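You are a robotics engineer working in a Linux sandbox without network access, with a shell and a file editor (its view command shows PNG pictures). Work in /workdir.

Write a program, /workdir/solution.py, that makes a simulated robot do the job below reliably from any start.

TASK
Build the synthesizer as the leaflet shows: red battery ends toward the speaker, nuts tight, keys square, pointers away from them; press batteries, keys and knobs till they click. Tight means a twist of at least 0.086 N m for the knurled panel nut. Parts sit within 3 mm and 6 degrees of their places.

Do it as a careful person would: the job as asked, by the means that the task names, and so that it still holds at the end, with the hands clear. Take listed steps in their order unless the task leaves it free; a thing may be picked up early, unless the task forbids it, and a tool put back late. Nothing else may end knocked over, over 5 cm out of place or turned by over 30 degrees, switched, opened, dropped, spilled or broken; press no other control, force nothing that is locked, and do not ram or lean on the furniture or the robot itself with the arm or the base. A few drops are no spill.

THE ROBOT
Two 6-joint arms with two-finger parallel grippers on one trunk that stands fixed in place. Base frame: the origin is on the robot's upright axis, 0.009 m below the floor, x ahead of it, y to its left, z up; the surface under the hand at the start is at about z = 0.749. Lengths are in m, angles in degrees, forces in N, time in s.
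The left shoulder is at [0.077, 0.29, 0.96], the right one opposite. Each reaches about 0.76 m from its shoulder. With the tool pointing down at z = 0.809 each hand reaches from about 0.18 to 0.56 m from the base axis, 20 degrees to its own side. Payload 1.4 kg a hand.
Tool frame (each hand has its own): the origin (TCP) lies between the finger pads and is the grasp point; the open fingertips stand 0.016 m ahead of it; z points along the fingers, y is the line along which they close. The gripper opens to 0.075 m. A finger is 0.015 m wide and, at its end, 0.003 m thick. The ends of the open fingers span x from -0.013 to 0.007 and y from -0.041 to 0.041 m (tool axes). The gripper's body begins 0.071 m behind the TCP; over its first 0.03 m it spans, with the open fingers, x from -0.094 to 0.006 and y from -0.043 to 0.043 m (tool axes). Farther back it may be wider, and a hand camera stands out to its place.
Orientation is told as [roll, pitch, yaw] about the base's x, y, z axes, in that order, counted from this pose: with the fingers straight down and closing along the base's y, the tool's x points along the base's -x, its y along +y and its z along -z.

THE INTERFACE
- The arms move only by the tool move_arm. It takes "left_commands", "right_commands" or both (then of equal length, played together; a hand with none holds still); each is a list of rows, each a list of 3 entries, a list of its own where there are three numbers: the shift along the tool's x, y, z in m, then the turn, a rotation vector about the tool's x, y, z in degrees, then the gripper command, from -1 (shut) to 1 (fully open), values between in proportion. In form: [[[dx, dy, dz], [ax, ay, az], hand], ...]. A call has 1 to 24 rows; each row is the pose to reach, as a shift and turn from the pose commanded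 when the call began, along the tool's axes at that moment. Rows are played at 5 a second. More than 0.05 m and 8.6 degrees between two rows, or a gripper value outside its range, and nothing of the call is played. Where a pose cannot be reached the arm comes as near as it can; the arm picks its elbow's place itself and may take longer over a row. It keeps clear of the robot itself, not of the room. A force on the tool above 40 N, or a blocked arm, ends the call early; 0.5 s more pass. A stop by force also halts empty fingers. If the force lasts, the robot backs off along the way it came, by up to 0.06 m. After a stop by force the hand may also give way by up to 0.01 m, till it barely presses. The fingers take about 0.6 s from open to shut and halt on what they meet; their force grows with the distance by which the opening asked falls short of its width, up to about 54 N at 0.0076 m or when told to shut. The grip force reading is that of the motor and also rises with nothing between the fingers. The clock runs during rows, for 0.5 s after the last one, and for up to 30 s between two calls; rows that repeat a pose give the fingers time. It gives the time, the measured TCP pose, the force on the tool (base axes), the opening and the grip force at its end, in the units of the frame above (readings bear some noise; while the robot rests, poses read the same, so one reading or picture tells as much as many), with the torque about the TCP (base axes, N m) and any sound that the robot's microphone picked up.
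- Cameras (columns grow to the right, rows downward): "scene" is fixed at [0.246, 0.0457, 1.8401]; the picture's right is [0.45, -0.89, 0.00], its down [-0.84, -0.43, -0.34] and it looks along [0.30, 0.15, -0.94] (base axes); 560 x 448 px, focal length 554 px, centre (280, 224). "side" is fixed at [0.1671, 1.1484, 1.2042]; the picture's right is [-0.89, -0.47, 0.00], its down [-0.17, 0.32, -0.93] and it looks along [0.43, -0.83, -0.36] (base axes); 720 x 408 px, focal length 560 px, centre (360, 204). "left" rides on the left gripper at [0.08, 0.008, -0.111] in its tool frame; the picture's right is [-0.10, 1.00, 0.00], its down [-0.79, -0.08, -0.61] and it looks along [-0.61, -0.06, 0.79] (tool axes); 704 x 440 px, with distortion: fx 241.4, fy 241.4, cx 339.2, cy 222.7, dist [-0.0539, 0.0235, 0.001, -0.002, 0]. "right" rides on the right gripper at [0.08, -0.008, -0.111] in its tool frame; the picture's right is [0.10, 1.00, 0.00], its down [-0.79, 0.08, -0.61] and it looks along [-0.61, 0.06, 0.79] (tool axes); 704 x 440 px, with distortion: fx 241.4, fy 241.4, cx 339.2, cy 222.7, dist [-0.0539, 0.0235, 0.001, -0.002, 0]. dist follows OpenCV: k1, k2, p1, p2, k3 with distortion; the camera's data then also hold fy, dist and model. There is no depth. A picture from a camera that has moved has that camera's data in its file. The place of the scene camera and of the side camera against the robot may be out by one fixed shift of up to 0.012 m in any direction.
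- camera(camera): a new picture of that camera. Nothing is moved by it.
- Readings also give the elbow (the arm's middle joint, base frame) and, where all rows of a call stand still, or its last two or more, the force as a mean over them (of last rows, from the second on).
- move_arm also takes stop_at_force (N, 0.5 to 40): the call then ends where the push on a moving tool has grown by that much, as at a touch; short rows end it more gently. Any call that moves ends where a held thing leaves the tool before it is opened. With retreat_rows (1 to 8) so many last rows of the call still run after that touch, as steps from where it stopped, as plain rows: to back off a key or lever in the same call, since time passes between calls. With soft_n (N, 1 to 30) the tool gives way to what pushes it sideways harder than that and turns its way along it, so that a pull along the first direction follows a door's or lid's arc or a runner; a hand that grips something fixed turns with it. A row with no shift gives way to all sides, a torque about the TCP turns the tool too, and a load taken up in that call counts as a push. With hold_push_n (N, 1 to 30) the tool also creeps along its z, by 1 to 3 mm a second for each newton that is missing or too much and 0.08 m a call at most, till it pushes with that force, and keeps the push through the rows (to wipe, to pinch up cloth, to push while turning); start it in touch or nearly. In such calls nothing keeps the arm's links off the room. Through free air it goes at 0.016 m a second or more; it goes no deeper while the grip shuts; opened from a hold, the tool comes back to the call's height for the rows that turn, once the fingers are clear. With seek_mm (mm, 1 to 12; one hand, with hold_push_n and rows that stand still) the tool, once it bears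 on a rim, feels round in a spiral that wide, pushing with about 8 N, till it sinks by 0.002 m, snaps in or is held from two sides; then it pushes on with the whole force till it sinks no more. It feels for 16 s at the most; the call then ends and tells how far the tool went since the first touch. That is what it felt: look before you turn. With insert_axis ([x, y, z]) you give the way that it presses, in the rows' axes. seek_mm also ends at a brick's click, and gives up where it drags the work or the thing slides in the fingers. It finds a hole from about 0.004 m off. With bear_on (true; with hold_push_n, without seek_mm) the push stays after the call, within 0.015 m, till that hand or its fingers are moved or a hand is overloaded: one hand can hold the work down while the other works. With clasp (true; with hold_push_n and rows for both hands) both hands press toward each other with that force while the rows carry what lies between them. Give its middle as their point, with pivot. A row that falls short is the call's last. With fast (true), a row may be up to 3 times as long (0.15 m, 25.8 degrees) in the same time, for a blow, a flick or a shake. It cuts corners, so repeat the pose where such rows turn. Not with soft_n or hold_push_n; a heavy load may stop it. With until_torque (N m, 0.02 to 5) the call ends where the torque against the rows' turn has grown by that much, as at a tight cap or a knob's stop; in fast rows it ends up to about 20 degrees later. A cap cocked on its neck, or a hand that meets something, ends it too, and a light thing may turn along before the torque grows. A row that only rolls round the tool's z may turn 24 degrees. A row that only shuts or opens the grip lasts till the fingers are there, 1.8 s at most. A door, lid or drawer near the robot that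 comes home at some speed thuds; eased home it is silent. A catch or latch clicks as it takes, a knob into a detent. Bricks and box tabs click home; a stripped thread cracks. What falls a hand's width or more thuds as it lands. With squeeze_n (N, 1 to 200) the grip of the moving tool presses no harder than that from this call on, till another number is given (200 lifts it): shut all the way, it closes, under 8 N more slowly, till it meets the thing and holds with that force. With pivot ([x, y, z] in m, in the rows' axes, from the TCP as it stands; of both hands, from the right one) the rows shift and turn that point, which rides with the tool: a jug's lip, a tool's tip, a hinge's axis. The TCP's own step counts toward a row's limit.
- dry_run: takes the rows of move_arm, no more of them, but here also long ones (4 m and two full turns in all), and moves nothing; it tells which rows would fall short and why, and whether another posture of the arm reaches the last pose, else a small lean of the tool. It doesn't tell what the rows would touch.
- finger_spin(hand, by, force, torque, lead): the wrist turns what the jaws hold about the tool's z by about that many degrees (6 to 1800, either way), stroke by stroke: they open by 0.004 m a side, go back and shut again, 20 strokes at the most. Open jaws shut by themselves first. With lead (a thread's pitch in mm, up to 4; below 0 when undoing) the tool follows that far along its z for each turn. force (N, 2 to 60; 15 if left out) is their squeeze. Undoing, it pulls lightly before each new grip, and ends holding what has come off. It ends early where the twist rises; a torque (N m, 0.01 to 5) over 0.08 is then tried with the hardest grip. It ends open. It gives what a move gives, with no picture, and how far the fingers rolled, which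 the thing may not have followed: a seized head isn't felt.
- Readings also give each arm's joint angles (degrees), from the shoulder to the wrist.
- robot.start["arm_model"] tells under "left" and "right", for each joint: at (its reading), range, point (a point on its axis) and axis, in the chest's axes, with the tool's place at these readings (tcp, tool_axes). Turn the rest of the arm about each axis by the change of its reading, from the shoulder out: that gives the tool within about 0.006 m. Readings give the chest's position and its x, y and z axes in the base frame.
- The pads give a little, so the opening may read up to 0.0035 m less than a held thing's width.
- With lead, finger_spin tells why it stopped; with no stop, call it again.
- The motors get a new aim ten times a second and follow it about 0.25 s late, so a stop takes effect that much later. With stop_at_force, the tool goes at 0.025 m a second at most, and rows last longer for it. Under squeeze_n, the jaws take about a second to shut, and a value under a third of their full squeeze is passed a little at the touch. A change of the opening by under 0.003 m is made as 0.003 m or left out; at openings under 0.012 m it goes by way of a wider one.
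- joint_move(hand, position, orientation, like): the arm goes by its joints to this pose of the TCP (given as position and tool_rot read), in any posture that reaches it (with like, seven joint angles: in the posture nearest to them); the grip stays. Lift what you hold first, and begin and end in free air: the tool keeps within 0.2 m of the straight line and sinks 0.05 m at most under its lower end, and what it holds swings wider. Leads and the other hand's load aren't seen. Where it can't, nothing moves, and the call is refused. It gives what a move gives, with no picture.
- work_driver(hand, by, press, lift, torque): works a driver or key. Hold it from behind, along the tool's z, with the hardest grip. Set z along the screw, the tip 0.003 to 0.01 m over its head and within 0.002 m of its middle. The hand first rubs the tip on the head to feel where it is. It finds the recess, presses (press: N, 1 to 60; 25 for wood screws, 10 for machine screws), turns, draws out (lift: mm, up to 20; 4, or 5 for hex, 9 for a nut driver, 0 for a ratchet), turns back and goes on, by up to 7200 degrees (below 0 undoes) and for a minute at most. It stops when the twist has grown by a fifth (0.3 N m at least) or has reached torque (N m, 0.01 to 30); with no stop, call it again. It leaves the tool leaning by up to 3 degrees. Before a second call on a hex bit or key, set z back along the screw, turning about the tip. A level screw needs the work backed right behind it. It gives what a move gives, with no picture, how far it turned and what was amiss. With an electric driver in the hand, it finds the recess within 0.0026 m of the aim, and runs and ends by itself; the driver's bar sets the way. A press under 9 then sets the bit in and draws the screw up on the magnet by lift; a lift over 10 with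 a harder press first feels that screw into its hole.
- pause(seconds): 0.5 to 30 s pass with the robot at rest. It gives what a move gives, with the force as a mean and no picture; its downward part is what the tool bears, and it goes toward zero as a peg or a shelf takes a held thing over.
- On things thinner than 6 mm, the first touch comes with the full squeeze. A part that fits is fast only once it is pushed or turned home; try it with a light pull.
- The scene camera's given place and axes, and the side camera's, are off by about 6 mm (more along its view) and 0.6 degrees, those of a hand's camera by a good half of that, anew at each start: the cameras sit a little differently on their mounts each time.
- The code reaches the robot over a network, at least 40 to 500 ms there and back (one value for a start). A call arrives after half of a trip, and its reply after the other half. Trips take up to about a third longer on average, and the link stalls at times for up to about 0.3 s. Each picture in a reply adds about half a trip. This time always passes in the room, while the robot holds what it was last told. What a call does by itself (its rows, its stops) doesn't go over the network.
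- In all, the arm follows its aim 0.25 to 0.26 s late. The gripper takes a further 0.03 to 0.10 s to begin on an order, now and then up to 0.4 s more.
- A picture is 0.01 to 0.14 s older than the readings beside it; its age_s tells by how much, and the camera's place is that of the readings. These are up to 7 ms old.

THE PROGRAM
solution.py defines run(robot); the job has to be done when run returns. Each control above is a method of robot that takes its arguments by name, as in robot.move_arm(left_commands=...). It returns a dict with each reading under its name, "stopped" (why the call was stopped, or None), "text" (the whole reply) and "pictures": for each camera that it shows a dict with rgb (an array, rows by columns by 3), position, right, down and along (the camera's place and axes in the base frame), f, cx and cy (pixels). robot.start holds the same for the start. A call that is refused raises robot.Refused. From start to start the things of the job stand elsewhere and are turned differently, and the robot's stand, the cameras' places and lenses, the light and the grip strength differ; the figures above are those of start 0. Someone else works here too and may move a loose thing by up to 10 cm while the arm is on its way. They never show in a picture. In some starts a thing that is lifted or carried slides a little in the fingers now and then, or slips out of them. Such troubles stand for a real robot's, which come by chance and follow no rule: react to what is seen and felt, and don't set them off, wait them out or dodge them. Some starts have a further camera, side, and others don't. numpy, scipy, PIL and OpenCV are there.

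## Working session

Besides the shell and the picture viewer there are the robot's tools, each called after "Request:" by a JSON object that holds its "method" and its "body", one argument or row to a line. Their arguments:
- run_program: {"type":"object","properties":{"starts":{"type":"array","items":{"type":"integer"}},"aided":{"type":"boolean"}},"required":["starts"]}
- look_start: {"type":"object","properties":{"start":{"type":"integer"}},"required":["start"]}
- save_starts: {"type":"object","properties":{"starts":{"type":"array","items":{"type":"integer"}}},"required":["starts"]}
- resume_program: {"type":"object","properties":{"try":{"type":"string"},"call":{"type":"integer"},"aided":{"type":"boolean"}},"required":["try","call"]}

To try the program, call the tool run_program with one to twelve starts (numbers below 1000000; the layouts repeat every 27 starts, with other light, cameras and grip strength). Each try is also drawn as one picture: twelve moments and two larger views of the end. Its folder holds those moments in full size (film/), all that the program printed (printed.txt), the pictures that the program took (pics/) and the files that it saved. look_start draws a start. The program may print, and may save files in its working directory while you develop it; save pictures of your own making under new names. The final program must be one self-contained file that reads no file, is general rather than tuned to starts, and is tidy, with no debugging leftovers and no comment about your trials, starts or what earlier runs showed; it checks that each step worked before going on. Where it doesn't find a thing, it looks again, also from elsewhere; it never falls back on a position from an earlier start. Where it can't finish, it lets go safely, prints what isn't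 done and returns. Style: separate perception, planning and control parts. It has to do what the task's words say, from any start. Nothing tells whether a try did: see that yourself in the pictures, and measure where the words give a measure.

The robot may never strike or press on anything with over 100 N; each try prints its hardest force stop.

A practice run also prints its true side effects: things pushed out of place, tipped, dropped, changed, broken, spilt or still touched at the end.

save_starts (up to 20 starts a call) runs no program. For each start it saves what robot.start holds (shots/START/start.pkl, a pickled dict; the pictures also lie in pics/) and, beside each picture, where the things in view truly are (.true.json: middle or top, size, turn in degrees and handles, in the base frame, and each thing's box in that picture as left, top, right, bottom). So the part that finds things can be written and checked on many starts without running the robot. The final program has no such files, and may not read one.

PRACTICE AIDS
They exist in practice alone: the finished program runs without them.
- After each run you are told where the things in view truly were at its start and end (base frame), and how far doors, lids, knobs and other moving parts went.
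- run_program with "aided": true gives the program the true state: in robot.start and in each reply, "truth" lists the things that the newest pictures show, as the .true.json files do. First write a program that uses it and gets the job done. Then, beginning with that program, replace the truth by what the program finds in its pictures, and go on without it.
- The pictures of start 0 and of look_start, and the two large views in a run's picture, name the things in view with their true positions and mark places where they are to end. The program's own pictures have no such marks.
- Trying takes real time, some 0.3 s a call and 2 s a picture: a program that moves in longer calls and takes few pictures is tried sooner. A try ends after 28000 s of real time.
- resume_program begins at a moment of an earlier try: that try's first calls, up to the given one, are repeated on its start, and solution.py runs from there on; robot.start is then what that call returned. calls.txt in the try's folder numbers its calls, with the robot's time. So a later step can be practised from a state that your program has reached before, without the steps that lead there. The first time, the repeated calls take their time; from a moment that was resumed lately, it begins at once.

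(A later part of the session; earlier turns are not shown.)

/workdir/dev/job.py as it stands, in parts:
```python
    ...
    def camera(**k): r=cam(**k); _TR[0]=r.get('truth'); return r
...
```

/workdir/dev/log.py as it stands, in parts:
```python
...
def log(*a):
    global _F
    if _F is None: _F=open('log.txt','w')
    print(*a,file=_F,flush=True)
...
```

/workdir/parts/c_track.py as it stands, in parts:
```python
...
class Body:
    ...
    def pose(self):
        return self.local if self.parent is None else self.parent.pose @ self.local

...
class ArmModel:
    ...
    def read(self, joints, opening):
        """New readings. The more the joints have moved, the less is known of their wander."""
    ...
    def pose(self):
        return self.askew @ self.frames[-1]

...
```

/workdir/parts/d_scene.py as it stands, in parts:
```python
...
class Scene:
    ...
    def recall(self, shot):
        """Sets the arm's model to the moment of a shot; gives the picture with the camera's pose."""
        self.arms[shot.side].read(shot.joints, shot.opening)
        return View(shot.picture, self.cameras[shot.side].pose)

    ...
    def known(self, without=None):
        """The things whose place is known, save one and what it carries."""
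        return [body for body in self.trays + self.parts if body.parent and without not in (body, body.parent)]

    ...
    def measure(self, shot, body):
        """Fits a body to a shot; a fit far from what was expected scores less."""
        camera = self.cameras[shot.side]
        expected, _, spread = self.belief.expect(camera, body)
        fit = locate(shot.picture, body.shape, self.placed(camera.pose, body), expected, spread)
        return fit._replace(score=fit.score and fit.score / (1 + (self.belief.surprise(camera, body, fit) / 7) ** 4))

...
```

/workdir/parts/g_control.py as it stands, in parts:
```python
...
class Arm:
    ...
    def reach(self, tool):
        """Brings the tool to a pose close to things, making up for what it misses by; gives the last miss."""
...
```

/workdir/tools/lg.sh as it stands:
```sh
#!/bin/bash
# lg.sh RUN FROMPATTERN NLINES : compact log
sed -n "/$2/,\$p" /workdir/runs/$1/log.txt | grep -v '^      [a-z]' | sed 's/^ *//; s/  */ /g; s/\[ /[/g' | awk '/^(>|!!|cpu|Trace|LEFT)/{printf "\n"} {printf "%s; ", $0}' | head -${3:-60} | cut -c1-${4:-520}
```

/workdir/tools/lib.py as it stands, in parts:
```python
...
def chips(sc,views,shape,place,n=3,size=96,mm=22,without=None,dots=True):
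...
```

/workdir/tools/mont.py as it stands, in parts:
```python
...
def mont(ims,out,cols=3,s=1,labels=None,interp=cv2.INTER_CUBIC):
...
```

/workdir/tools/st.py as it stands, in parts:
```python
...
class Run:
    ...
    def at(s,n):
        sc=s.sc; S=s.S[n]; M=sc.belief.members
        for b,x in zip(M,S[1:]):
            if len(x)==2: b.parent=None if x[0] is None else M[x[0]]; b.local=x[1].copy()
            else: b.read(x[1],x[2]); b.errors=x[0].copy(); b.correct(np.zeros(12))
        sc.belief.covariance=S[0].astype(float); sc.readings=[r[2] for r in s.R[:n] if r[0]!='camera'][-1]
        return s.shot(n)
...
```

View /tmp/a.png

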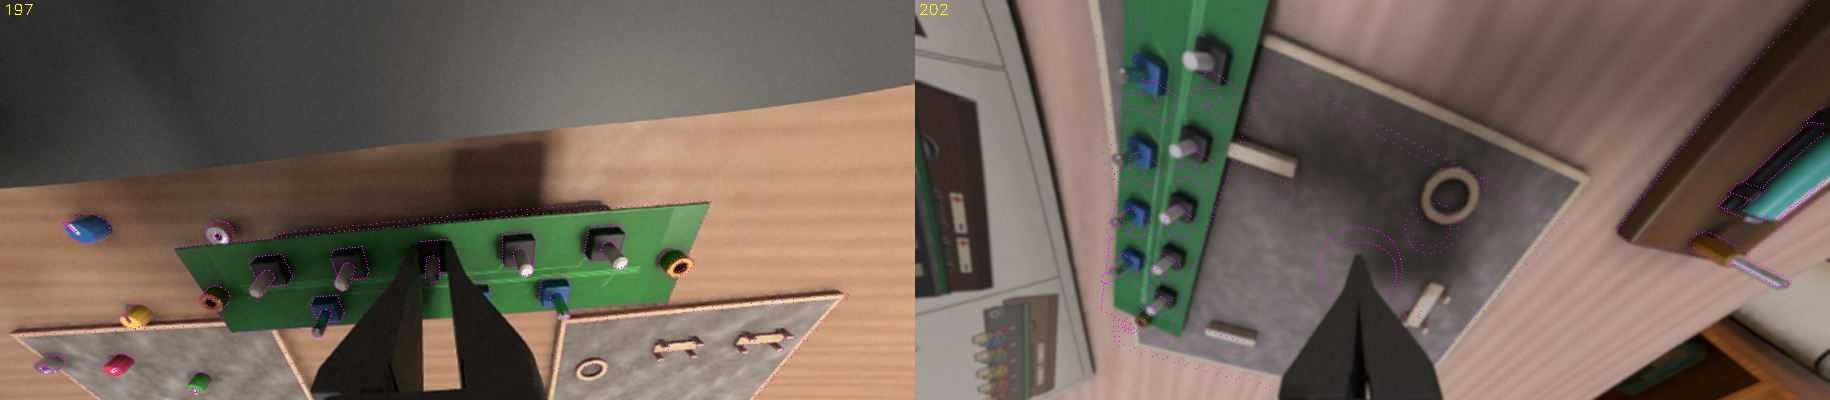

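```bash
cd /workdir && tools/lg.sh 017_start1 'install speaker' 12 520 | grep -v Traceback; echo; grep -a "tray" runs/017_start1/log.txt | head; echo; tools/lg.sh 017_start17 'install front' 12 330
```

```text
> install speaker #181 t350; 
> inspect speaker #181 t350; sight speaker 0 0.68@545,382,t0 0.21@499,353,t1; inspect speaker in table [544.5 381.6 18.5] [2.9 -0.2 -0.1][true d [-7.5 -1.4 5.1] yaw -166.1 tilt 0]; sits False [-222.5 209.7 -9.7 0.1 -0.2 93.1] [true d [-7.5 -1.4 5.1] yaw -166.1 tilt 0]; 
> pick speaker Move(0.5 left w40 t0 x0 final to [334. 160. 775.] -120) #187 t358; see #189 speaker 0.64/0.76; see #191 speaker 0.58/0.76; grip 38.7 ; 
> fit speaker Move(0.5 left w40 t0 x0 final to [334. 160. 775.] -120) #195 t377; see #197 plinth 0.52/0.74; # 198 move_arm 383.7 the held thing left the tool; the commanded pose is now the []; 
!! fit Setback stopped in row 6 (left hand): the held thing left the tool; the commanded pose is now the measured one #198; 
> recover #198 t384; 
> lay speaker Move(0.0 left w40 t0 x0 relay to [544. 381. 765.] 2) #198 t384; see #202 speaker NO 0.00/0.56; see_load [-0.8 0. 1. -0. 0. -0. ]; ease 5 [1.4 -1.4 0.9]; 
> inspect speaker #205 t398; sight speaker 0 0.14@495,355,t29 -0.07@455,420,t0; sight speaker 14 0.22@601,329,t47 0.21@498,354,t3; 
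> survey #212 t409; 
cpu 44 calls 216 time 418.7; 

   long_thing True left tray in table [579.7 452.3   0. ] [-14.5   0.    0. ]
   long_thing True right tray in table [ 467. -123.    0.] [-17.2   0.    0. ]
      left tray in table [578.9 453.2   0. ] [-13.2   0.    0. ] 
      right tray in table [ 467.7 -104.     0. ] [-11.7   0.    0. ] 


> install front panel #248 t482; 
> inspect front panel #248 t482; inspect front panel in table [645.9 -57.1 18.2] [-96.5 0. 0.1][true d [5.9 2.9 5.5] yaw 0.5 tilt 0]; sits False [378.7 131.7 -33.5 0.1 0. -21.7] [true d [5.9 2.9 5.5] yaw 0.5 tilt 0]; 
> slide front panel Move(13.5 right w0 t45 x6 relay to [646. -57. 769.] -107) #254 t490; see #257 panel 0.71/0.77; ease 8 [-1. -1.1 -1.4]; see #260 panel 0.69/0.87; ease 3 [5.2 1.7 7.7]; ease 3 [7.1 1.9 8.2]; 
> inspect front panel #263 t519; inspect front panel in table [646.9 -55.9 18.2] [-98. 0. 0.1][true d [5.9 -0.9 5.5] yaw 0.0 tilt 0]; sits False [377.7 133.1 -33.5 0.1 0. -23.1] [true d [5.9 -0.9 5.5] yaw 0.0 tilt 0]; 
> slide front panel Move(13.1 right w0 t45 x6 relay to [647. -56. 769.] -108) #269 t526; see #271 panel 0.72/0.83; ease 8 [-1. -1.5 -3.8]; see #274 panel 0.71/0.92; ease 3 [5.1 1.8 8.2]; ease 3 [5.5 2. 8.8]; 
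> inspect front panel #277 t548; inspect front panel in table [645.8 -54.3 18.2] [-98.3 0. 0.1][true d [5.8 -1.3 5.5] yaw -0.3 tilt 0]; sits False [375.6 132.6 -33.5 0.1 0. -23.4] [true d [5.8 -1.3 5.5] yaw -0.3 tilt 0]; 
> slide front panel Move(13.1 right w0 t45 x6 relay to [646. -54. 769.] -108) #283 t556; see #285 panel 0.73/0.85; ease 8 [0.6 -0.1 2.3]; see #289 panel 0.71/0.93; ease 3 [4.9 2.1 7.7]; ease 3 [6.7 2.7 8.6]; 
> inspect front panel #292 t582; inspect front panel in table [645.8 -51.4 18.2] [-98.4 0. 0.1][true d [5.8 -1.4 5.5] yaw -0.4 tilt 0]; sits False [372.7 133.6 -33.5 0.1 0. -23.5] [true d [5.8 -1.4 5.5] yaw -0.4 tilt 0]; 
> slide front panel Move(13.2 right w0 t45 x6 relay to [646. -51. 769.] -108) #298 t589; see #300 panel 0.73/0.87; ease 8 [-0.4 -0.8 -2.7]; see #303 panel 0.70/0.96; ease 3 [4.9 2.2 7.7]; ease 3 [6.4 2.6 8.4]; 
> inspect front panel #306 t611; inspect front panel in table [645.8 -49.5 18.2] [-98.4 0. 0.1][true d [4.8 -1.5 5.5] yaw -0.4 tilt 0]; sits False [370.8 134.2 -33.5 0.1 0. -23.5] [true d [4.8 -1.5 5.5] yaw -0.4 tilt 0]; 
> slide front panel Move(13.2 right w0 t45 x6 relay to [646. -49. 769.] -108) #312 t618; see #314 panel 0.73/0.87; see #317 panel 0.69/0.97; ease 3 [4.5 2.2 8. ]; ease 3 [5.4 1.7 9.1]; 
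```

```bash
cd /workdir && cat > tools/lg.sh <<'E'
#!/bin/bash
# lg.sh RUN FROMPATTERN NLINES WIDTH : compact log
sed -n "/$2/,\$p" /workdir/runs/$1/log.txt | grep -av '^      [a-z]' | grep -av 'NO 0.../0.0[0-4]' | sed 's/^ *//; s/  */ /g; s/\[ /[/g; s/ \]/]/g; s/^see //; s/true d /T/; s/ tilt / t/; s/ yaw / y/; s/^ease /e/; s/^inspect [a-z ]* in /in /' | awk '/^sits False/{ if (p ~ /^in table/ && $0 ~ /[0-9][0-9][0-9]\./) next} {p=$0} /^(>|!!|cpu|Trace|LEFT)/{printf "\n"} {printf "%s; ", $0}' | grep -av '^> recover' | head -${3:-60} | cut -c1-${4:-520}
E
tools/lg.sh 017_start13 'install front' 75 560
```

```text
> install front panel #260 t540; 
> inspect front panel #260 t540; in table [624.6 -2.8 15.4] [-84.5 0.3 0.][T[-13.4 2.2 5.4] y0.5 t0]; 
> slide front panel Move(7.5 left w0 t45 x-6 relay to [614. 8. 761.] -75) #266 t549; #268 panel 0.74/0.96; e8 [1.2 0.4 1.6]; e8 [-0.6 1.4 -1.9]; #272 panel 0.68/0.99; e3 [3.7 -3.8 9.5]; e3 [5.9 -4.8 10.5]; 
> inspect front panel #275 t574; in table [615.7 2.3 15.5] [-80.8 0.3 0.][T[-13.3 2.3 5.3] y0.2 t0]; 
> pick front panel Move(6.4 left w58 t30 x-64 final to [300. 232. 797.] -90) #281 t583; #283 panel 0.75/0.92; e8 [2.2 -0.3 8.2]; e8 [2.4 -0.8 5.2]; e8 [1.6 -1.8 2.5]; #287 panel 0.70/0.86; e8 [0.4 -2. 2.]; e8 [-0.7 0.3 2.5]; e8 [1.7 -2. 2.2]; e8 [0.2 -1.2 2.4]; grip 57.6 ; 
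> fit front panel Move(6.4 left w58 t30 x-64 final to [300. 232. 797.] -90) #293 t616; #295 board 0.62/0.47; e8 [-1.9 1.4 -2.5]; e8 [-0.7 0.4 -2.]; #299 panel 0.81/0.71; see_load [1.3 0.1 -0.4 1.7 -0.5 -0.4]; #299 plinth NO 0.77/0.05; #303 panel 0.84/0.71; see_load [1.2 0.1 -0.3 1.6 -0.5 -0.4]; #303 plinth NO 0.61/0.05; e2 [0.4 -0.6 2.7]; fit False ; #308 panel 0.70/0.87; #308 board 0.87/0.11; #308 plinth 0.78/0.16; #308 panel 0.71/0.87; sits True [0.2 0. 0.7 0.4 0.2 0.2] [T[-13.6 -1. 8.8] y0.8 t0]; sits True [0.2 0. 0.7 0.4 0.2 0.2] [T[-13.6 -1. 8.8] y0
> install nut #308 t652; 
> inspect nut #308 t652; sight nut 0 0.79@388,-95,t0 0.66@388,-95,t0; in table [388. -95. 6.4] [5.9 0. 0.1][T[-11. -5. 7.3] y-174.1 t0]; 
> pick nut Move(1.1 left w18 t10 x-2 final to [299. 351. 806.] 165) #315 t664; #319 nut 0.57/0.72; e8 [-2.5 2.2 -0.3]; e8 [-1.4 -0. 3.2]; e8 [-1.8 -1.4 -0.6]; #323 nut 0.60/0.71; grip 14.7 ; 
> fit nut Move(1.1 left w18 t10 x-2 final to [299. 351. 806.] 165) #327 t702; #330 panel 0.73/0.88; #330 board 0.55/0.28; #330 plinth 0.69/0.26; #334 nut 0.65/0.44; see_load [2.6 -0.5 -1.9 -1. -0.6 -0.3]; #334 panel 0.70/0.87; #334 board 0.60/0.28; #334 plinth 0.64/0.27; #338 nut 0.65/0.46; see_load [2.7 -0.5 -2. -1.1 -1.2 -0.3]; #338 panel 0.70/0.86; #338 board 0.56/0.28; #338 plinth 0.69/0.24; e2 [0.2 0.2 8.2]; fit False ; #342 panel 0.71/0.88; #342 board 0.53/0.29; #342 plinth 0.73/0.25; #342 nut 0.73/0.72; sits True [-0.1 0.3 3.8 -2. 1.5 -105.] [T[-1
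> tighten nut #342 t738; #344 panel 0.74/0.28; #344 plinth 0.70/0.07; grip 15.7 ; #350 panel 0.75/0.25; grip 16.0 ; #357 panel 0.78/0.25; grip 16.0 ; #363 panel 0.78/0.25; grip 15.4 ; #370 panel 0.77/0.25; grip 15.4 ; #377 panel 0.77/0.25; grip 15.4 ; #383 panel 0.78/0.26; grip 15.4 ; #390 panel 0.77/0.25; grip 15.4 ; #396 panel 0.77/0.26; grip 15.4 ; #402 panel 0.77/0.25; grip 15.7 ; #409 panel 0.77/0.26; grip 15.7 ; #415 panel 0.77/0.25; grip 15.4 ; # 418 move_arm 952.5 the torque grew by the amount asked; the commanded pose is n []; #421 panel 0.71/0.
> install nut #433 t973; 
> inspect nut #433 t973; sight nut 0 0.63@399,-168,t0 0.52@399,-168,t0; in table [399. -167.5 6.2] [1. 0.1 -0.][T[-11. -5.5 6.9] y-35.0 t0]; 
> pick nut Move(0.6 right w18 t0 x0 final to [297. 114. 806.] -90) #444 t988; #446 nut 0.60/0.71; #449 nut 0.45/0.71; grip 15.4 ; 
> fit nut Move(0.6 right w18 t0 x0 final to [297. 114. 806.] -90) #453 t1011; #455 panel 0.66/0.61; #455 board NO 0.36/0.12; #455 plinth 0.45/0.07; e8 [1.1 0.5 2.]; e8 [-0.2 0.1 -2.1]; #459 nut 0.66/0.45; see_load [0.7 0.4 1.7 1.4 0.9 0.1]; #459 panel 0.65/0.51; #459 board 0.43/0.13; #459 plinth NO 0.36/0.06; e8 [-1. 0.9 -1.5]; e8 [0.2 -0.5 2.]; #463 nut 0.66/0.45; see_load [0.5 0.5 1.9 1.9 0.9 0.1]; #463 panel 0.69/0.49; #463 board 0.41/0.12; #463 plinth NO 0.36/0.06; e2 [-0.7 -0. 7.2]; fit False ; #467 panel 0.69/0.50; #467 board 0.41/0.12; #467 plinth
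> tighten nut #467 t1044; #470 panel 0.47/0.27; #470 board 0.45/0.21; #470 plinth 0.67/0.21; e8 [1.2 2. -1.5]; grip 15.0 ; #477 panel 0.42/0.19; #477 board 0.41/0.11; #477 plinth 0.63/0.22; grip 15.4 ; #483 panel 0.40/0.21; #483 board NO 0.35/0.12; #483 plinth 0.65/0.22; e8 [0.1 0.8 -2.]; grip 15.4 ; #490 panel NO 0.40/0.21; #490 board 0.42/0.12; #490 plinth 0.64/0.22; grip 15.4 ; #497 panel NO 0.37/0.21; #497 board 0.49/0.05; #497 plinth 0.64/0.22; grip 15.4 ; #503 panel NO 0.39/0.21; #503 board 0.40/0.12; #503 plinth 0.66/0.22; grip 15.4 ; #510 panel N
> install red knob #564 t1298; 
> inspect red knob #564 t1298; sight red knob 0 0.67@453,-9,t0; in table [452.8 -8.7 15.5] [9.2 -0.1 -0.2][T[-12.2 -2.7 7.3] y3.2 t0]; 
> pick red knob Move(0.7 left w18 t0 x0 final to [311. 292. 808.] -90) #572 t1311; #574 knob 0.74/1.00; e8 [-0.2 2.6 1.5]; #578 knob 0.84/0.75; grip 16.6 ; 
> fit red knob Move(0.7 left w18 t0 x0 final to [311. 292. 808.] -90) #581 t1332; #583 panel 0.68/0.87; #583 board 0.60/0.28; #583 plinth 0.76/0.21; e8 [4.5 -0.9 -0.1]; #586 knob 0.79/0.72; see_load [1.2 -0.2 1.8 -0.6 -3.5 2.]; #586 panel 0.66/0.71; #586 board 0.57/0.26; #586 plinth 0.75/0.23; #589 knob 0.81/0.70; see_load [0.9 -0.3 2.2 -0.7 -3.3 2.2]; #589 panel 0.66/0.76; #589 board 0.60/0.24; #589 plinth 0.80/0.20; e2 [0.9 1. 10.6]; #593 knob 0.81/0.70; see_load [0.7 -0.3 2.4 -0.7 -3.2 1.9]; #593 panel 0.67/0.75; #593 board 0.58/0.25; #593 plinth 0.78
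> install yellow knob #606 t1387; 
> inspect yellow knob #606 t1387; sight yellow knob 0 0.61@356,57,t0; in table [355.6 56.7 7.7] [-85.9 -0.2 0.3][T[-12.4 -3.3 7.7] y0.1 t0]; 
> pick yellow knob Move(0.2 left w18 t0 x0 final to [313. 251. 808.] -90) #612 t1396; #614 knob 0.66/1.00; #617 knob 0.74/1.00; grip 17.0 ; 
> fit yellow knob Move(0.2 left w18 t0 x0 final to [313. 251. 808.] -90) #621 t1415; #623 panel 0.71/0.82; #623 board 0.64/0.24; #623 plinth 0.60/0.26; #626 knob 0.79/0.68; see_load [0.4 0.1 1.3 0.4 -4.3 0.9]; #626 panel 0.70/0.77; #626 board 0.65/0.24; #626 plinth 0.67/0.26; #630 knob 0.83/0.67; see_load [0.2 0.1 1.6 0.8 -4.3 1.1]; #630 panel 0.70/0.77; #630 board 0.62/0.22; #630 plinth 0.60/0.23; e2 [0.7 -0.5 10.9]; #635 knob 0.82/0.68; see_load [-0. 0.1 1.8 0.8 -4.2 1.3]; #635 panel 0.70/0.74; #635 board 0.62/0.23; #635 plinth 0.59/0.24; e2 [3. 0.7 10
> install green knob #647 t1472; 
> inspect green knob #647 t1472; sight green knob 0 0.72@333,-9,t0; in table [333. -9.5 7.4] [172.7 0.4 0.3][T[-12. -4.5 7.5] y-3.3 t0]; 
> pick green knob Move(0.2 left w18 t0 x0 final to [311. 212. 808.] -90) #653 t1481; #655 knob 0.73/1.00; e8 [0.3 0.9 -2.]; #659 knob 0.80/1.00; grip 17.0 ; 
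> fit green knob Move(0.2 left w18 t0 x0 final to [311. 212. 808.] -90) #662 t1504; #664 panel 0.69/0.73; #664 board 0.63/0.22; #664 plinth 0.53/0.26; #666 knob 0.75/0.68; see_load [-0.1 0. -0. 0.2 -1.6 1.9]; #666 panel 0.70/0.71; #666 board 0.62/0.22; #666 plinth 0.59/0.26; #668 knob 0.76/0.67; see_load [-0.5 0. 0.5 0.3 -1.3 2.3]; #668 panel 0.69/0.71; #668 board 0.64/0.21; #668 plinth 0.56/0.26; e2 [0.7 -1.2 10.]; press snapped False; fit False ; #676 panel 0.65/0.71; #676 board 0.57/0.21; #676 plinth 0.53/0.25; #676 knob NO 0.38/1.00; 
> inspect green knob #676 t1528; sight green knob 0 0.45@301,207,t89; sight green knob 51 0.72@301,207,t90 -0.08@307,173,t0; in table [300.8 206.9 63.8] [-76.5 15. 89.5][T[-14.2 -2.1 8.] y0.5 t86]; sits False [5.2 -10.9 0.6 86.7 22.2 -1.] [T[-14.2 -2.1 8.] y0.5 t86]; 
> pick green knob Move(6.5 left w18 t80 x-3 relay to [304. 0. 753.] -60) #682 t1536; #684 knob 0.58/1.00; #686 knob 0.51/1.00; grip 17.0 ; 
> lay green knob Move(6.5 left w18 t80 x-3 relay to [304. 0. 753.] -60) #689 t1549; #691 knob 0.81/0.66; see_load [-5.2 -1.6 4.9 -7. 3.6 0.7]; e5 [-0.2 -0.2 -0.3]; 
> inspect green knob #694 t1559; sight green knob 0 0.69@313,6,t1; in table [312.6 5.7 7.1] [-62.1 -0.6 -0.1][T[-11.4 -4.3 7.4] y5.9 t0]; 
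> pick green knob Move(0.2 left w18 t0 x0 final to [311. 212. 808.] -90) #701 t1572; #703 knob 0.69/1.00; e8 [1.9 -1.9 2.1]; #707 knob 0.78/1.00; grip 16.6 ; 
> fit green knob Move(0.2 left w18 t0 x0 final to [311. 212. 808.] -90) #710 t1592; #712 panel 0.66/0.74; #712 board 0.60/0.23; #712 plinth 0.56/0.26; #714 knob 0.79/0.69; see_load [0.5 -0.2 0.4 -0.7 -1.1 -0.]; #714 panel 0.68/0.68; #714 board 0.63/0.21; #714 plinth 0.57/0.26; e2 [-0.1 -0.2 10.3]; press snapped False; fit False ; #722 panel 0.65/0.70; #722 board 0.58/0.21; #722 plinth 0.62/0.23; #722 knob NO 0.31/1.00; 
> inspect green knob #722 t1611; sight green knob 0; sight green knob 51 0.74@294,214,t90 0.20@309,210,t0; in table [294.2 214. 64.] [-40. 89.9 -36.][T[-14.8 -2. 8.3] y54.0 t90]; sits False [-0.9 -16.4 0.8 -66.6 70.8 66.6] [T[-14.8 -2. 8.3] y54.0 t90]; 
> pick green knob Move(4.7 left w18 t50 x-8 relay to [304. 0. 753.] -120) #728 t1618; #730 knob 0.72/0.98; #733 knob 0.66/0.98; grip 16.6 ; 
> lay green knob Move(4.7 left w18 t50 x-8 relay to [304. 0. 753.] -120) #736 t1636; #739 knob 0.85/0.57; see_load [-3.8 0.2 5. 0.6 3.2 0.4]; e5 [-0. -0.4 0.7]; 
> inspect green knob #742 t1650; sight green knob 0 0.75@305,0,t179; in table [305. 0.4 7.3] [1. -0.5 179.7]; 
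> pick green knob Move(31.6 right w18 t140 x-6 relay to [304. 0. 753.] 90) #748 t1658; #754 knob 0.63/0.74; # 755 move_arm 1674.3 ["right hand out of reach, approached as far as the arm can: row 1 (row 1: the arm would meet the robot's body; short by 0.007 m and 1.0 degrees)"]; e8 [-1.4 4.2 18.9]; # 756 move_arm 1675.2 ["right hand out of reach, approached as far as the arm can: row 1 (row 1: the arm would meet the robot's body; short by 0.01 m and 2.0 degrees)"]; e8 [-1.2 4. 19.]; # 757 move_arm 1676.0 ["right hand out of reach, approached as far as the
!! pick Setback the fingers don't get down #760; 
> inspect green knob #762 t1680; sight green knob 0 0.46@305,0,t180; in table [304.8 0. 7.6] [3.3 -0.1 -179.9]; 
> pick green knob Move(27.5 left w18 t140 x-6 relay to [304. 0. 753.] -90) #771 t1694; #776 knob 0.63/0.74; # 777 move_arm 1710.2 ["left hand out of reach, approached as far as the arm can: row 2 (row 2: the arm would meet the robot's body; short by 0.013 m and 4.0 degrees)"]; e8 [1.3 1.6 9.3]; # 778 move_arm 1711.0 ["left hand out of reach, approached as far as the arm can: row 1 (row 1: the arm would meet the robot's body; short by 0.014 m and 2.0 degrees)"]; e8 [1.3 1.6 9.3]; # 779 move_arm 1711.8 ["left hand out of reach, approached as far as the arm
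!! pick Setback the fingers don't get down #782; 
> inspect green knob #784 t1716; sight green knob 0 0.65@305,1,t180; in table [305. 0.9 7.2] [1.1 -0.3 179.6]; 
> pick green knob Move(32.5 right w18 t140 x2 relay to [304. 0. 753.] -150) #792 t1727; #795 knob 0.64/0.80; # 796 move_arm 1738.0 the force on the tool passed its limit at 40 N (the readings []; 
!! pick Setback stopped in row 5 (right hand): the force on the tool passed its limit at 40 N (the readings are from after the stop); the commanded pose is now the measured one #796; 
> inspect green knob #798 t1740; sight green knob 0 0.36@305,0,t180; sight green knob 51; in table [305. 0.5 7.6] [-3.7 -0.2 -179.8]; 
> pick green knob Move(30.1 left w18 t140 x-3 relay to [304. 0. 753.] -60) #806 t1752; #813 knob 0.63/0.73; e8 [-0. -2.8 -8.]; e8 [-1.9 -0.1 -7.]; e8 [-0.4 -1.1 -6.9]; #817 knob 0.60/0.75; e8 [-0.1 -3. 8.5]; e8 [0.8 -5.2 11.]; e8 [1.4 -7.1 13.4]; e8 [1.5 -8.9 16.2]; 
!! pick Setback the fingers don't get down #821; 
!! install Lost the green knob can't be brought home #823; 
!! SKIPPED green knob; 
> install blue knob #823 t1796; 
> inspect blue knob #823 t1796; sight blue knob 0 0.70@400,2,t0; in table [400.4 2.3 8.4] [-30. -0.1 0.1]; 
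> pick blue knob Move(24.7 left w18 t0 x0 final to [311. 172. 809.] -90) #829 t1804; #831 knob 0.69/0.82; e8 [-1.2 -0. -2.9]; e8 [-1.7 0.9 -6.6]; #835 knob 0.73/0.79; e8 [2.1 -2.3 1.6]; e8 [0.9 -0.9 2.9]; e8 [2. -2.7 3.2]; e8 [1.7 -4. 3.8]; grip 16.6 ; 
> fit blue knob Move(24.7 left w18 t0 x0 final to [311. 172. 809.] -90) #841 t1836; #843 panel 0.68/0.76; #843 board 0.57/0.22; #843 plinth 0.49/0.25; #845 knob 0.72/0.64; see_load [-4.9 -0.3 0. -0. -1.2 13.1]; #845 panel 0.69/0.72; #845 board 0.59/0.22; #845 plinth 0.52/0.25; #849 knob 0.80/0.66; see_load [-4.9 -0.2 0. 0.4 -1.4 13.8]; #849 panel 0.69/0.69; #849 board 0.59/0.22; #849 plinth 0.50/0.25; e2 [0.9 -0.3 7.6]; press snapped False; fit False ; #857 panel 0.66/0.71; #857 board 0.58/0.21; #857 plinth 0.43/0.25; #857 knob NO 0.33/1.00; 
> inspect blue knob #857 t1867; sight blue knob 0 -0.08@173,176,t0; sight blue knob 51 0.69@293,171,t90 0.21@308,176,t0; in table [293.2 170.6 63.6] [12.1 89.6 -2.6]; sits False [1.6 -14.3 0.4 -80. 61.1 80.5] ; 
> pick blue knob Move(4.5 left w18 t50 x-8 relay to [304. -60. 753.] -90) #863 t1875; #865 knob 0.72/0.96; e8 [1. 0.7 -1.6]; #869 knob 0.59/0.99; grip 16.6 ; 
> lay blue knob Move(4.5 left w18 t50 x-8 relay to [304. -60. 753.] -90) #872 t1896; #874 knob 0.92/0.61; see_load [-4.4 0.4 5.6 0.6 2.7 1.2]; e5 [-1.8 1.3 -1.7]; 
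> inspect blue knob #877 t1909; sight blue knob 0 0.74@302,-57,t180 -0.09@192,-128,t0; in table [302.2 -56.9 7.3] [-6.3 -0.1 -179.5]; 
> pick blue knob Move(31.6 right w18 t140 x3 relay to [328. -60. 753.] -150) #885 t1925; #888 knob 0.71/0.91; e8 [3.1 -1.2 -5.4]; e8 [1.1 -1.4 -5.3]; e8 [1.9 -1.7 -5.9]; #892 knob 0.72/0.75; e8 [5.8 0.7 12.]; e8 [10.9 1.5 15.2]; 
!! pick Setback the fingers don't get down #894; 
> inspect blue knob #896 t1953; sight blue knob 0 0.66@305,-56,t180 -0.08@192,-123,t0; in table [305.3 -55.6 7.5] [4.9 -0.2 -179.6]; 
> pick blue knob Move(30.1 left w18 t140 x-6 relay to [328. -60. 753.] -60) #902 t1964; #907 knob 0.77/0.75; # 908 move_arm 1980.0 ["left hand out of reach, approached as far as the arm can: row 2 (row 2: the arm would meet the robot's body; short by 0.009 m and 2.0 degrees)"]; e8 [-2.4 0. 11.1]; # 909 move_arm 1980.8 ["left hand out of reach, approached as far as the arm can: row 1 (row 1: the arm would meet the robot's body; short by 0.015 m and 2.0 degrees)"]; e8 [-2.4 0. 11.]; # 910 move_arm 1981.6 ["left hand out of reach, approached as far as the a
!! pick Setback the fingers don't get down #913; 
> inspect blue knob #915 t1985; sight blue knob 0 0.62@306,-56,t180; in table [305.7 -55.8 7.4] [6. -0.3 -179.7]; 
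> pick blue knob Move(31.2 right w18 t140 x-3 relay to [328. -60. 753.] 30) #923 t2002; #925 knob 0.74/0.92; e8 [0.7 -2.2 -1.3]; e8 [2.4 -1.2 -0.7]; #929 knob 0.76/0.75; e8 [3.2 0.5 15.8]; e8 [5.5 0.9 18.3]; e8 [7. 1.5 21.]; 
!! pick Setback the fingers don't get down #932; 
> inspect blue knob #934 t2030; sight blue knob 0 0.58@305,-56,t180 -0.14@317,10,t0; in table [305.5 -55.8 7.5] [5.4 -0.3 -179.6]; 
> pick blue knob Move(31.4 right w18 t140 x-6 relay to [328. -60. 753.] -60) #941 t2042; #943 knob 0.75/0.75; # 944 move_arm 2047.7 ["right hand out of reach, approached as far as the arm can: row 1 (row 1: the arm would meet the robot's body; short by 0.011 m and 2.0 degrees)"]; e8 [-1.4 2.8 16.]; # 945 move_arm 2048.5 ["right hand out of reach, approached as far as the arm can: row 1 (row 1: the arm would meet the robot's body; short by 0.008 m and 2.0 degrees)"]; e8 [-1.4 2.8 16.]; # 946 move_arm 2049.3 ["right hand out of reach, approached as far as 
!! pick Setback the fingers don't get down #949; 
> inspect blue knob #951 t2053; sight blue knob 0 0.51@305,-56,t179 -0.09@197,-122,t0; in table [305.5 -55.7 7.4] [-5.8 -0.3 -179.6]; 
> pick blue knob Move(32.6 right w18 t140 x-2 relay to [328. -60. 753.] 30) #960 t2068; # 961 move_arm 2071.7 ['the right forearm leant on something, up to 8 N']; #962 knob 0.77/0.91; # 963 move_arm 2075.7 ['the right forearm leant on something, up to 14 N']; e8 [1.1 1. 2.]; # 964 move_arm 2079.1 ['the right forearm leant on something, up to 13 N']; e8 [0.1 2.4 0.6]; # 965 move_arm 2082.5 ['the right forearm leant on something, up to 14 N']; #966 knob 0.68/0.74; # 967 move_arm 2086.5 ['the right forearm leant on something, up to 20 N']; e8 [1.2 3.4 16.4]
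!! pick Setback the fingers don't get down #970; 
> inspect blue knob #972 t2099; # 973 move_arm 2104.0 ['the right forearm leant on something, up to 6 N']; sight blue knob 0 0.43@305,-56,t180 -0.07@196,-123,t90; sight blue knob 51; in table [305.3 -55.7 7.4] [1.5 -0.3 -179.7]; 
```

```bash
cd /workdir && cat > tools/lf.sh <<'E'
#!/bin/bash
# lf.sh RUN FROM NLINES WIDTH : like lg.sh without sightings and settles
/workdir/tools/lg.sh $1 "$2" 2000 9000 | sed -E 's/#[0-9]+ (panel|board|plinth|nut|knob|key|battery|speaker) 0\...\/[01]\...; //g; s/#[0-9]+ (board|plinth) NO [^;]*; //g; s/e8 [^;]*; //g; s/(see_load [^;]*; )+(see_load [^;]*; )/\2/g; s/see_load/L/g; s/(grip 1[456]\.. ; ){3,}/grips; /g; s/ move_arm [0-9.]*//g; s/the torque grew[^;]*;[^;]*;/TORQUE;/g; s/(sits True [^;]*; )sits (True|False)[^;]*;/\1\2;/g; s/ to \[[0-9. -]*\] -90\)/)/; s/ #([0-9]+) t[0-9]+;/ #\1;/; s/\["(left|right) hand out of reach[^]]*\]/OOR/g' | grep -av '^> install' | head -${3:-60} | cut -c1-${4:-400}
E
chmod +x tools/lf.sh; tools/lf.sh 017_start13 'install nut' 400 900 | grep -a "^> \(fit\|tighten\|push\)" | head -9; echo; tools/lf.sh 017_start13 'install key' 60 420
```

```text
> fit nut Move(1.1 left w18 t10 x-2 final to [299. 351. 806.] 165) #327; L [2.7 -0.5 -2. -1.1 -1.2 -0.3]; e2 [0.2 0.2 8.2]; fit False ; sits True [-0.1 0.3 3.8 -2. 1.5 -105.] [T[-15.4 -0.1 7.] y-172.7 t0]; False; 
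> tighten nut #342; grips; # 418 TORQUE; grip 16.0 ; # 424 TORQUE; wrench True lag 2.5 T [-0.03, 0.19, 0.09]; sits True [-0.1 0.2 0.3 -1.3 0.7 -104.7] [T[-16.8 -2.7 8.2] y-161.0 t0]; True; 
> fit nut Move(0.6 right w18 t0 x0 final) #453; L [0.5 0.5 1.9 1.9 0.9 0.1]; e2 [-0.7 -0. 7.2]; fit False ; sits True [0.1 -0.2 3.8 -0.6 1. -0.3] [T[-11.5 -8.2 6.7] y-30.4 t0]; False; 
> tighten nut #467; grips; #490 panel NO 0.40/0.21; grip 15.4 ; #497 panel NO 0.37/0.21; grip 15.4 ; #503 panel NO 0.39/0.21; grip 15.4 ; #510 panel NO 0.38/0.21; grip 15.4 ; #516 panel NO 0.36/0.21; grip 15.4 ; #522 panel NO 0.37/0.19; grip 15.4 ; #528 panel NO 0.36/0.20; grips; # 545 TORQUE; grip 15.4 ; # 552 TORQUE; wrench True lag 2.1 T [0.22, 0.27, 0.11]; sits True [0.8 -0.9 -0.1 -0. 2.5 0.3] [T[-15.1 -3. 7.9] y-21.7 t0]; True; 
> fit red knob Move(0.7 left w18 t0 x0 final) #581; L [0.9 -0.3 2.2 -0.7 -3.3 2.2]; e2 [0.9 1. 10.6]; L [0.7 -0.3 2.4 -0.7 -3.2 1.9]; e2 [0.7 -0.4 10.8]; L [0.5 -0.3 2.6 -0.7 -3.1 1.9]; e2 [2. -0.3 1.8]; # 602 ['heard: snap']; press snapped True; fit True ; sits True [0.8 0.9 -1.6 2.6 -0.4 2.2] [T[-15.7 -1.6 5.3] y1.0 t0]; True; 
> fit yellow knob Move(0.2 left w18 t0 x0 final) #621; L [0.2 0.1 1.6 0.8 -4.3 1.1]; e2 [0.7 -0.5 10.9]; L [-0. 0.1 1.8 0.8 -4.2 1.3]; e2 [3. 0.7 10.8]; L [-0.2 0.1 1.9 0.9 -4. 1.5]; e2 [1.1 -0.1 2.2]; # 643 ['heard: snap']; press snapped True; fit True ; sits True [-0.5 -0.1 -0.5 -1.9 0.2 -0.9] [T[-15.4 -1.3 6.8] y-1.1 t0]; True; 
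> fit green knob Move(0.2 left w18 t0 x0 final) #662; L [-0.5 0. 0.5 0.3 -1.3 2.3]; e2 [0.7 -1.2 10.]; press snapped False; fit False ; #676 knob NO 0.38/1.00; 
> fit green knob Move(0.2 left w18 t0 x0 final) #710; L [0.5 -0.2 0.4 -0.7 -1.1 -0.]; e2 [-0.1 -0.2 10.3]; press snapped False; fit False ; #722 knob NO 0.31/1.00; 
> fit blue knob Move(24.7 left w18 t0 x0 final) #841; L [-4.9 -0.2 0. 0.4 -1.4 13.8]; e2 [0.9 -0.3 7.6]; press snapped False; fit False ; #857 knob NO 0.33/1.00; 


> inspect key #1000; sight key 0 0.64@541,87,t0 0.50@546,37,t0; in table [540.6 87.2 14.9] [6.3 -0. 0.2][T[-13.4 -0.8 8.1] y91.3 t0]; 
> pick key Move(1.4 left w18 t10 x0 final) #1006; grip 17.3 ; 
> fit key Move(1.4 left w18 t10 x0 final) #1016; L [1.6 -0.5 0. -2.3 2. -1.4]; e2 [-0.9 1. 5.5]; # 1031 ['heard: snap']; press snapped True; fit True ; sits True [-0.3 -1.1 4.1 0.1 3. -0.4] [T[-16.4 -1.1 12.4] y91.4 t0]; False; 
> push_home key #1035; e2 [0.3 -0.1 -0.2]; press snapped False; push_home False ; sits True [-0.1 -0.9 2.6 0.5 4.8 0.4] [T[-16. -1.9 10.8] y92.0 t0]; False; 
> push_home key #1047; e2 [-1. -0.3 0.2]; press snapped False; push_home False ; sits True [-0.1 -0.8 2.4 1.1 6.4 0.6] [T[-15. -1.7 10.6] y92.3 t0]; True; 
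> inspect key #1059; sight key 0 0.58@543,36,t0 0.43@548,-14,t0; in table [543. 36.3 14.9] [95.8 -0.1 -0.][T[-15. -1.7 8.] y-179.2 t0]; 
> pick key Move(2.5 left w18 t20 x3 final) #1065; 
!! pick Setback the fingers don't get down #1074; 
> inspect key #1076; sight key 0 0.55@545,36,t0 0.48@551,-15,t0; in table [544.8 36.3 15.1] [96. -0.1 0.1][T[-13.2 -1.7 8.1] y-179.0 t0]; 
> pick key Move(2.7 left w18 t20 x0 final to [285. 274. 808.] -0) #1083; #1089 key NO 0.28/1.00; 
!! pick Setback the key isn't under the hand #1089; 
> inspect key #1091; sight key 0 0.50@543,36,t0 0.44@549,-14,t0; in table [543.3 36. 14.8] [95.5 -0.1 0.][T[-14.7 -2. 7.7] y-179.5 t0]; 
> pick key Move(3.5 left w18 t30 x5 final to [285. 274. 808.] 90) #1097; grip 17.3 ; 
> fit key Move(3.5 left w18 t30 x5 final to [285. 274. 808.] 90) #1107; L [0.1 -0.1 0.2 -0.2 4. 0.2]; e2 [0.9 0.3 3.6]; # 1114 ['heard: snap']; press snapped True; fit True ; sits True [-0.6 0.1 0.9 -8.2 1.8 -175.7] [T[-14.4 0.7 8.9] y-177.1 t0]; True; 
> inspect key #1118; sight key 0 0.54@548,-14,t0 -0.10@522,-53,t90; in table [547.8 -13.9 14.9] [5.6 0. 0.1][T[-14.2 -1.9 7.8] y90.6 t0]; 
> pick key Move(3.6 right w18 t30 x-5 relay to [328. -60. 751.] -30) #1124; #1127 key NO 0.18/1.00; 
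!! pick Setback the key isn't where it was #1127; 
> inspect key #1129; sight key 0 0.48@553,-64,t0 0.48@549,-14,t0; in table [548.9 -14.2 15.] [93.8 0.1 0.][T[-13.1 -2.2 7.9] y178.8 t0]; 
> pick key Move(4.6 left w18 t40 x6 relay to [436. 240. 751.] -120) #1135; grip 17.3 ; 
> lay key Move(4.6 left w18 t40 x6 relay to [436. 240. 751.] -120) #1149; L [2.4 -0. 2.3 -1. 1.4 -0.5]; e5 [1.8 0.1 0.5]; 
> inspect key #1155; sight key 0 0.66@437,241,t90 0.17@400,297,t0; in table [437.2 241.2 8.6] [12.1 89.5 -138.5][T[-14.8 -2.8 9.5] y-47.9 t0]; 
> pick key Move(6.2 left w18 t70 x-9 relay to [424. 240. 751.] 90) #1161; grip 17.3 ; 
> lay key Move(6.2 left w18 t70 x-9 relay to [424. 240. 751.] 90) #1169; L [3.8 0.1 3.5 0.6 -25. 0.7]; e5 [1.4 -1.3 3.4]; 
> inspect key #1174; sight key 0 0.55@426,230,t90 0.18@402,298,t19; in table [425.6 230.5 8.5] [-109.8 89.8 161.][T[-13.4 -1.5 7.4] y-108.8 t90]; 
> pick key Move(4.6 left w18 t50 x-8 relay to [424. 240. 751.] 90) #1180; grip 17.0 ; 
> lay key Move(4.6 left w18 t50 x-8 relay to [424. 240. 751.] 90) #1190; L [-4.6 -0. 0.6 -0.1 15.4 0.2]; e5 [1.4 0.5 6.3]; 
> inspect key #1195; sight key 0 0.67@427,240,t0 0.28@400,293,t42; in table [427.2 240.4 6.6] [91.1 0.2 -0.1][T[-12.8 -0.6 7.4] y92.1 t180]; 
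> pick key Move(0.3 left w18 t0 x0 final to [285. 234. 808.] 180) #1201; grip 17.3 ; 
> fit key Move(0.3 left w18 t0 x0 final to [285. 234. 808.] 180) #1209; L [-0.2 -0. -1.6 -0.4 -0.1 0.4]; e2 [0.6 -2. 10.9]; L [-0.2 -0.1 -1.6 -0.5 -0.2 0.4]; e2 [0. 0.4 11.]; L [-0.2 -0.1 -1.6 -0.6 -0.3 0.3]; e2 [0.3 0.1 10.8]; L [-0.2 -0.1 -1.6 -0.6 -0.4 0.2]; e2 [0.1 -0.5 10.9]; L [-0.2 -0.1 -1.5 -0.8 -0.5 0.2]; e2 [0.3 -1. 10.7]; L [-0.1 -0.1 -1.5 -0.9 -0.6 0.1]; e2 [1.4 -0.8 11.]; 
!! fit Setback the key doesn't go onto its seat #1243; 
> lay key Move(0.0 left w18 t0 x0 relay to [425. 240. 752.] 93) #1243; #1245 key NO 0.36/0.45; L [-0.1 -0.1 -1.5 -0.9 -0.6 0.1]; e5 [1.4 -1.5 0.4]; 
> inspect key #1248; sight key 0 0.61@426,239,t180 0.19@402,298,t0; in table [426.2 238.8 7.] [92.7 0. -179.9][T[-13.8 -1.2 7.9] y89.7 t180]; 
> pick key Move(33.9 left w18 t140 x-6 relay to [436. 240. 751.] 60) #1254; 
!! pick Setback the fingers don't get down #1262; 
> inspect key #1264; sight key 0 0.55@426,239,t180 0.18@402,298,t20; in table [425.7 239.2 6.8] [93.1 0. 180.][T[-14.3 -0.8 7.7] y90.1 t180]; 
> pick key Move(39.5 left w18 t140 x6 relay) #1270; grip 17.0 ; 
> lay key Move(39.5 left w18 t140 x6 relay) #1281; L [2.4 0.4 1.3 0.8 3. 0.]; e5 [2.7 -0.7 4.]; 
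> inspect key #1286; sight key 0 0.45@427,242,t90 0.18@401,298,t18; sight key 51 0.47@314,179,t0 0.21@315,220,t0; in table [314.1 179. 61.3] [18. -0. 0.][T[15.1 -97. 6.1] y107.0 t0]; 
> pick key Move(0.7 left w18 t10 x2 final to [285. 234. 808.] -0) #1292; #1294 key NO 0.23/1.00; 
!! pick Setback the key isn't where it was #1294; 
!! install Lost the key can't be brought home #1296; 
!! SKIPPED key; 
> inspect key #1296; sight key 0 0.61@552,-64,t0 0.55@573,-96,t0; in table [551.7 -64.1 15.2] [93.3 0.2 0.][T[-14.3 -2.1 8.] y178.3 t0]; 
> pick key Move(2.7 right w18 t30 x0 final to [284. 194. 808.] 180) #1303; #1305 key NO 0.15/0.80; 
!! pick Setback the key isn't where it was #1305; 
> inspect key #1307; sight key 0 0.55@574,-97,t0 0.52@552,-65,t0; in table [552.4 -64.6 15.1] [3.4 -0. -0.3][T[-13.6 -2.6 7.9] y88.4 t0]; 
> pick key Move(4.3 right w18 t20 x-0 final) #1313; grip 17.3 ; 
> fit key Move(4.3 right w18 t20 x-0 final) #1326; L [-1.1 -0.7 -3.3 -3. 7.9 -1.5]; e2 [1.7 -0.1 7.]; # 1341 OOR; # 1342 OOR; press snapped False; fit False ; sits False [-16.8 15.7 47.1 6.8 13.1 1.9] [T[-9.5 -9. 57.2] y91.2 t0]; 
> pick key Move(0.3 left w18 t0 x0 final to [284. 190. 808.] -1) #1346; grip 0.0 ; 
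!! pick Setback the key isn't well between the fingers #1356; 
> inspect key #1358; sight key 0 0.28@400,297,t0 0.24@164,138,t90; sight key 51 0.85@285,274,t0 0.81@295,215,t0; in table [295. 214.6 61.8] [1.9 0. 0.1][T[-14. -1.4 8.6] y-179.1 t0]; 
> pick key Move(0.8 left w18 t10 x2 final to [284. 194. 808.] -0) #1364; grip 17.3 ; 
> fit key Move(0.8 left w18 t10 x2 final to [284. 194. 808.] -0) #1371; L [0.5 -0. 0.3 -0.5 1.1 -0.8]; e2 [-0.2 -0.4 5.7]; # 1378 ['heard: snap']; press snapped True; fit True ; sits True [-0.3 -0.9 4. 2.5 3.2 90.7] [T[-14.7 -2.4 12.1] y-178.6 t0]; False; 
> push_home key #1382; e2 [-1.1 0.3 -0.3]; press snapped False; push_home False ; sits True [-0.6 -0.6 2.7 1.6 2.6 90.2] [T[-15. -2.5 10.7] y-179.3 t0]; False; 
> push_home key #1394; e2 [-0.1 -1. -0.6]; press snapped False; push_home False ; sits True [-0.6 -0.5 2.6 1.1 2.8 90.3] [T[-14.9 -2.2 10.6] y-179.2 t0]; False; 
> push_home key #1406; e2 [-0.7 0.2 0.5]; press snapped False; push_home False ; sits True [-0.4 -0.3 2.1 1. 3.2 89.9] [T[-14.9 -2.4 10.1] y-179.6 t0]; True; 
> inspect key #1418; sight key 0 0.54@573,-98,t0 0.25@651,-127,t0; in table [573.1 -97.8 15.3] [26.7 0. 0.1][T[-13.9 -3.8 8.1] y0.7 t0]; 
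> pick key Move(2.4 right w18 t20 x-3 final to [283. 153. 808.] 89) #1427; grip 17.3 ; 
> fit key Move(2.4 right w18 t20 x-3 final to [283. 153. 808.] 89) #1438; L [-3.8 0. -2.3 0. 3.8 -0.1]; e2 [4. 6.6 14.2]; L [-3.8 0. -2.3 -0. 4.1 -0.2]; e2 [3.5 5.3 14.3]; L [-24.1 0. -9.3 2.4 17.7 1.5]; e2 [4.2 15.9 20.8]; L [-27.4 0.6 -7.4 4.9 31.4 3.1]; #1475 panel NO 0.38/0.43; L [-30.8 -0. -2.2 3.5 27.3 0.1]; #1479 panel NO 0.27/0.31; #1483 key NO 0.22/0.45; L [-30.8 -0. -2.1 3.5 27.4 0.1]; #1483 panel NO 0.25/0
```

```bash
cd /workdir && cat > tools/ch.py <<'E'
# ch.py RUN kind[:index] n n ... : chips of a body (nearest of its kind to the tool) before and after each shot
exec(open('/workdir/tools/st.py').read().split("if __name__")[0])
ims=[];L=[];mm=24;size=190
for a in sys.argv[1:]:
    if 'start' in a: r=Run(a); continue
    if a.startswith('mm'): mm=float(a[2:]); continue
    if not a.isdigit(): kind=a; continue
    n=int(a); n=[k for k in r.S if k>=n][0]; nx=[k for k in r.S if k>n]
    sh=r.at(n); sc=r.sc; arm=sc.arms[sh.side]
    b=min([b for b in sc.known() if b.kind==kind],key=lambda b:norm(b.pose[:3,3]-arm.pose[:3,3]))
    v=sc.recall(sh); f=sc.measure(sh,b)
    ims.append(np.vstack([chips(sc,[v],b.shape,p,1,size,mm,b,d) for p,d in((b.pose,0),(b.pose,1),(v.camera@f.view,1))])); L.append(f'{n} {f.score:.2f}')
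mont(ims,'/tmp/a.png',8,1,L)
E
python tools/ch.py 017_start13 key 1089 1127 1305 1035 1047 1382 1118 1027
```

```text
(no output)
```

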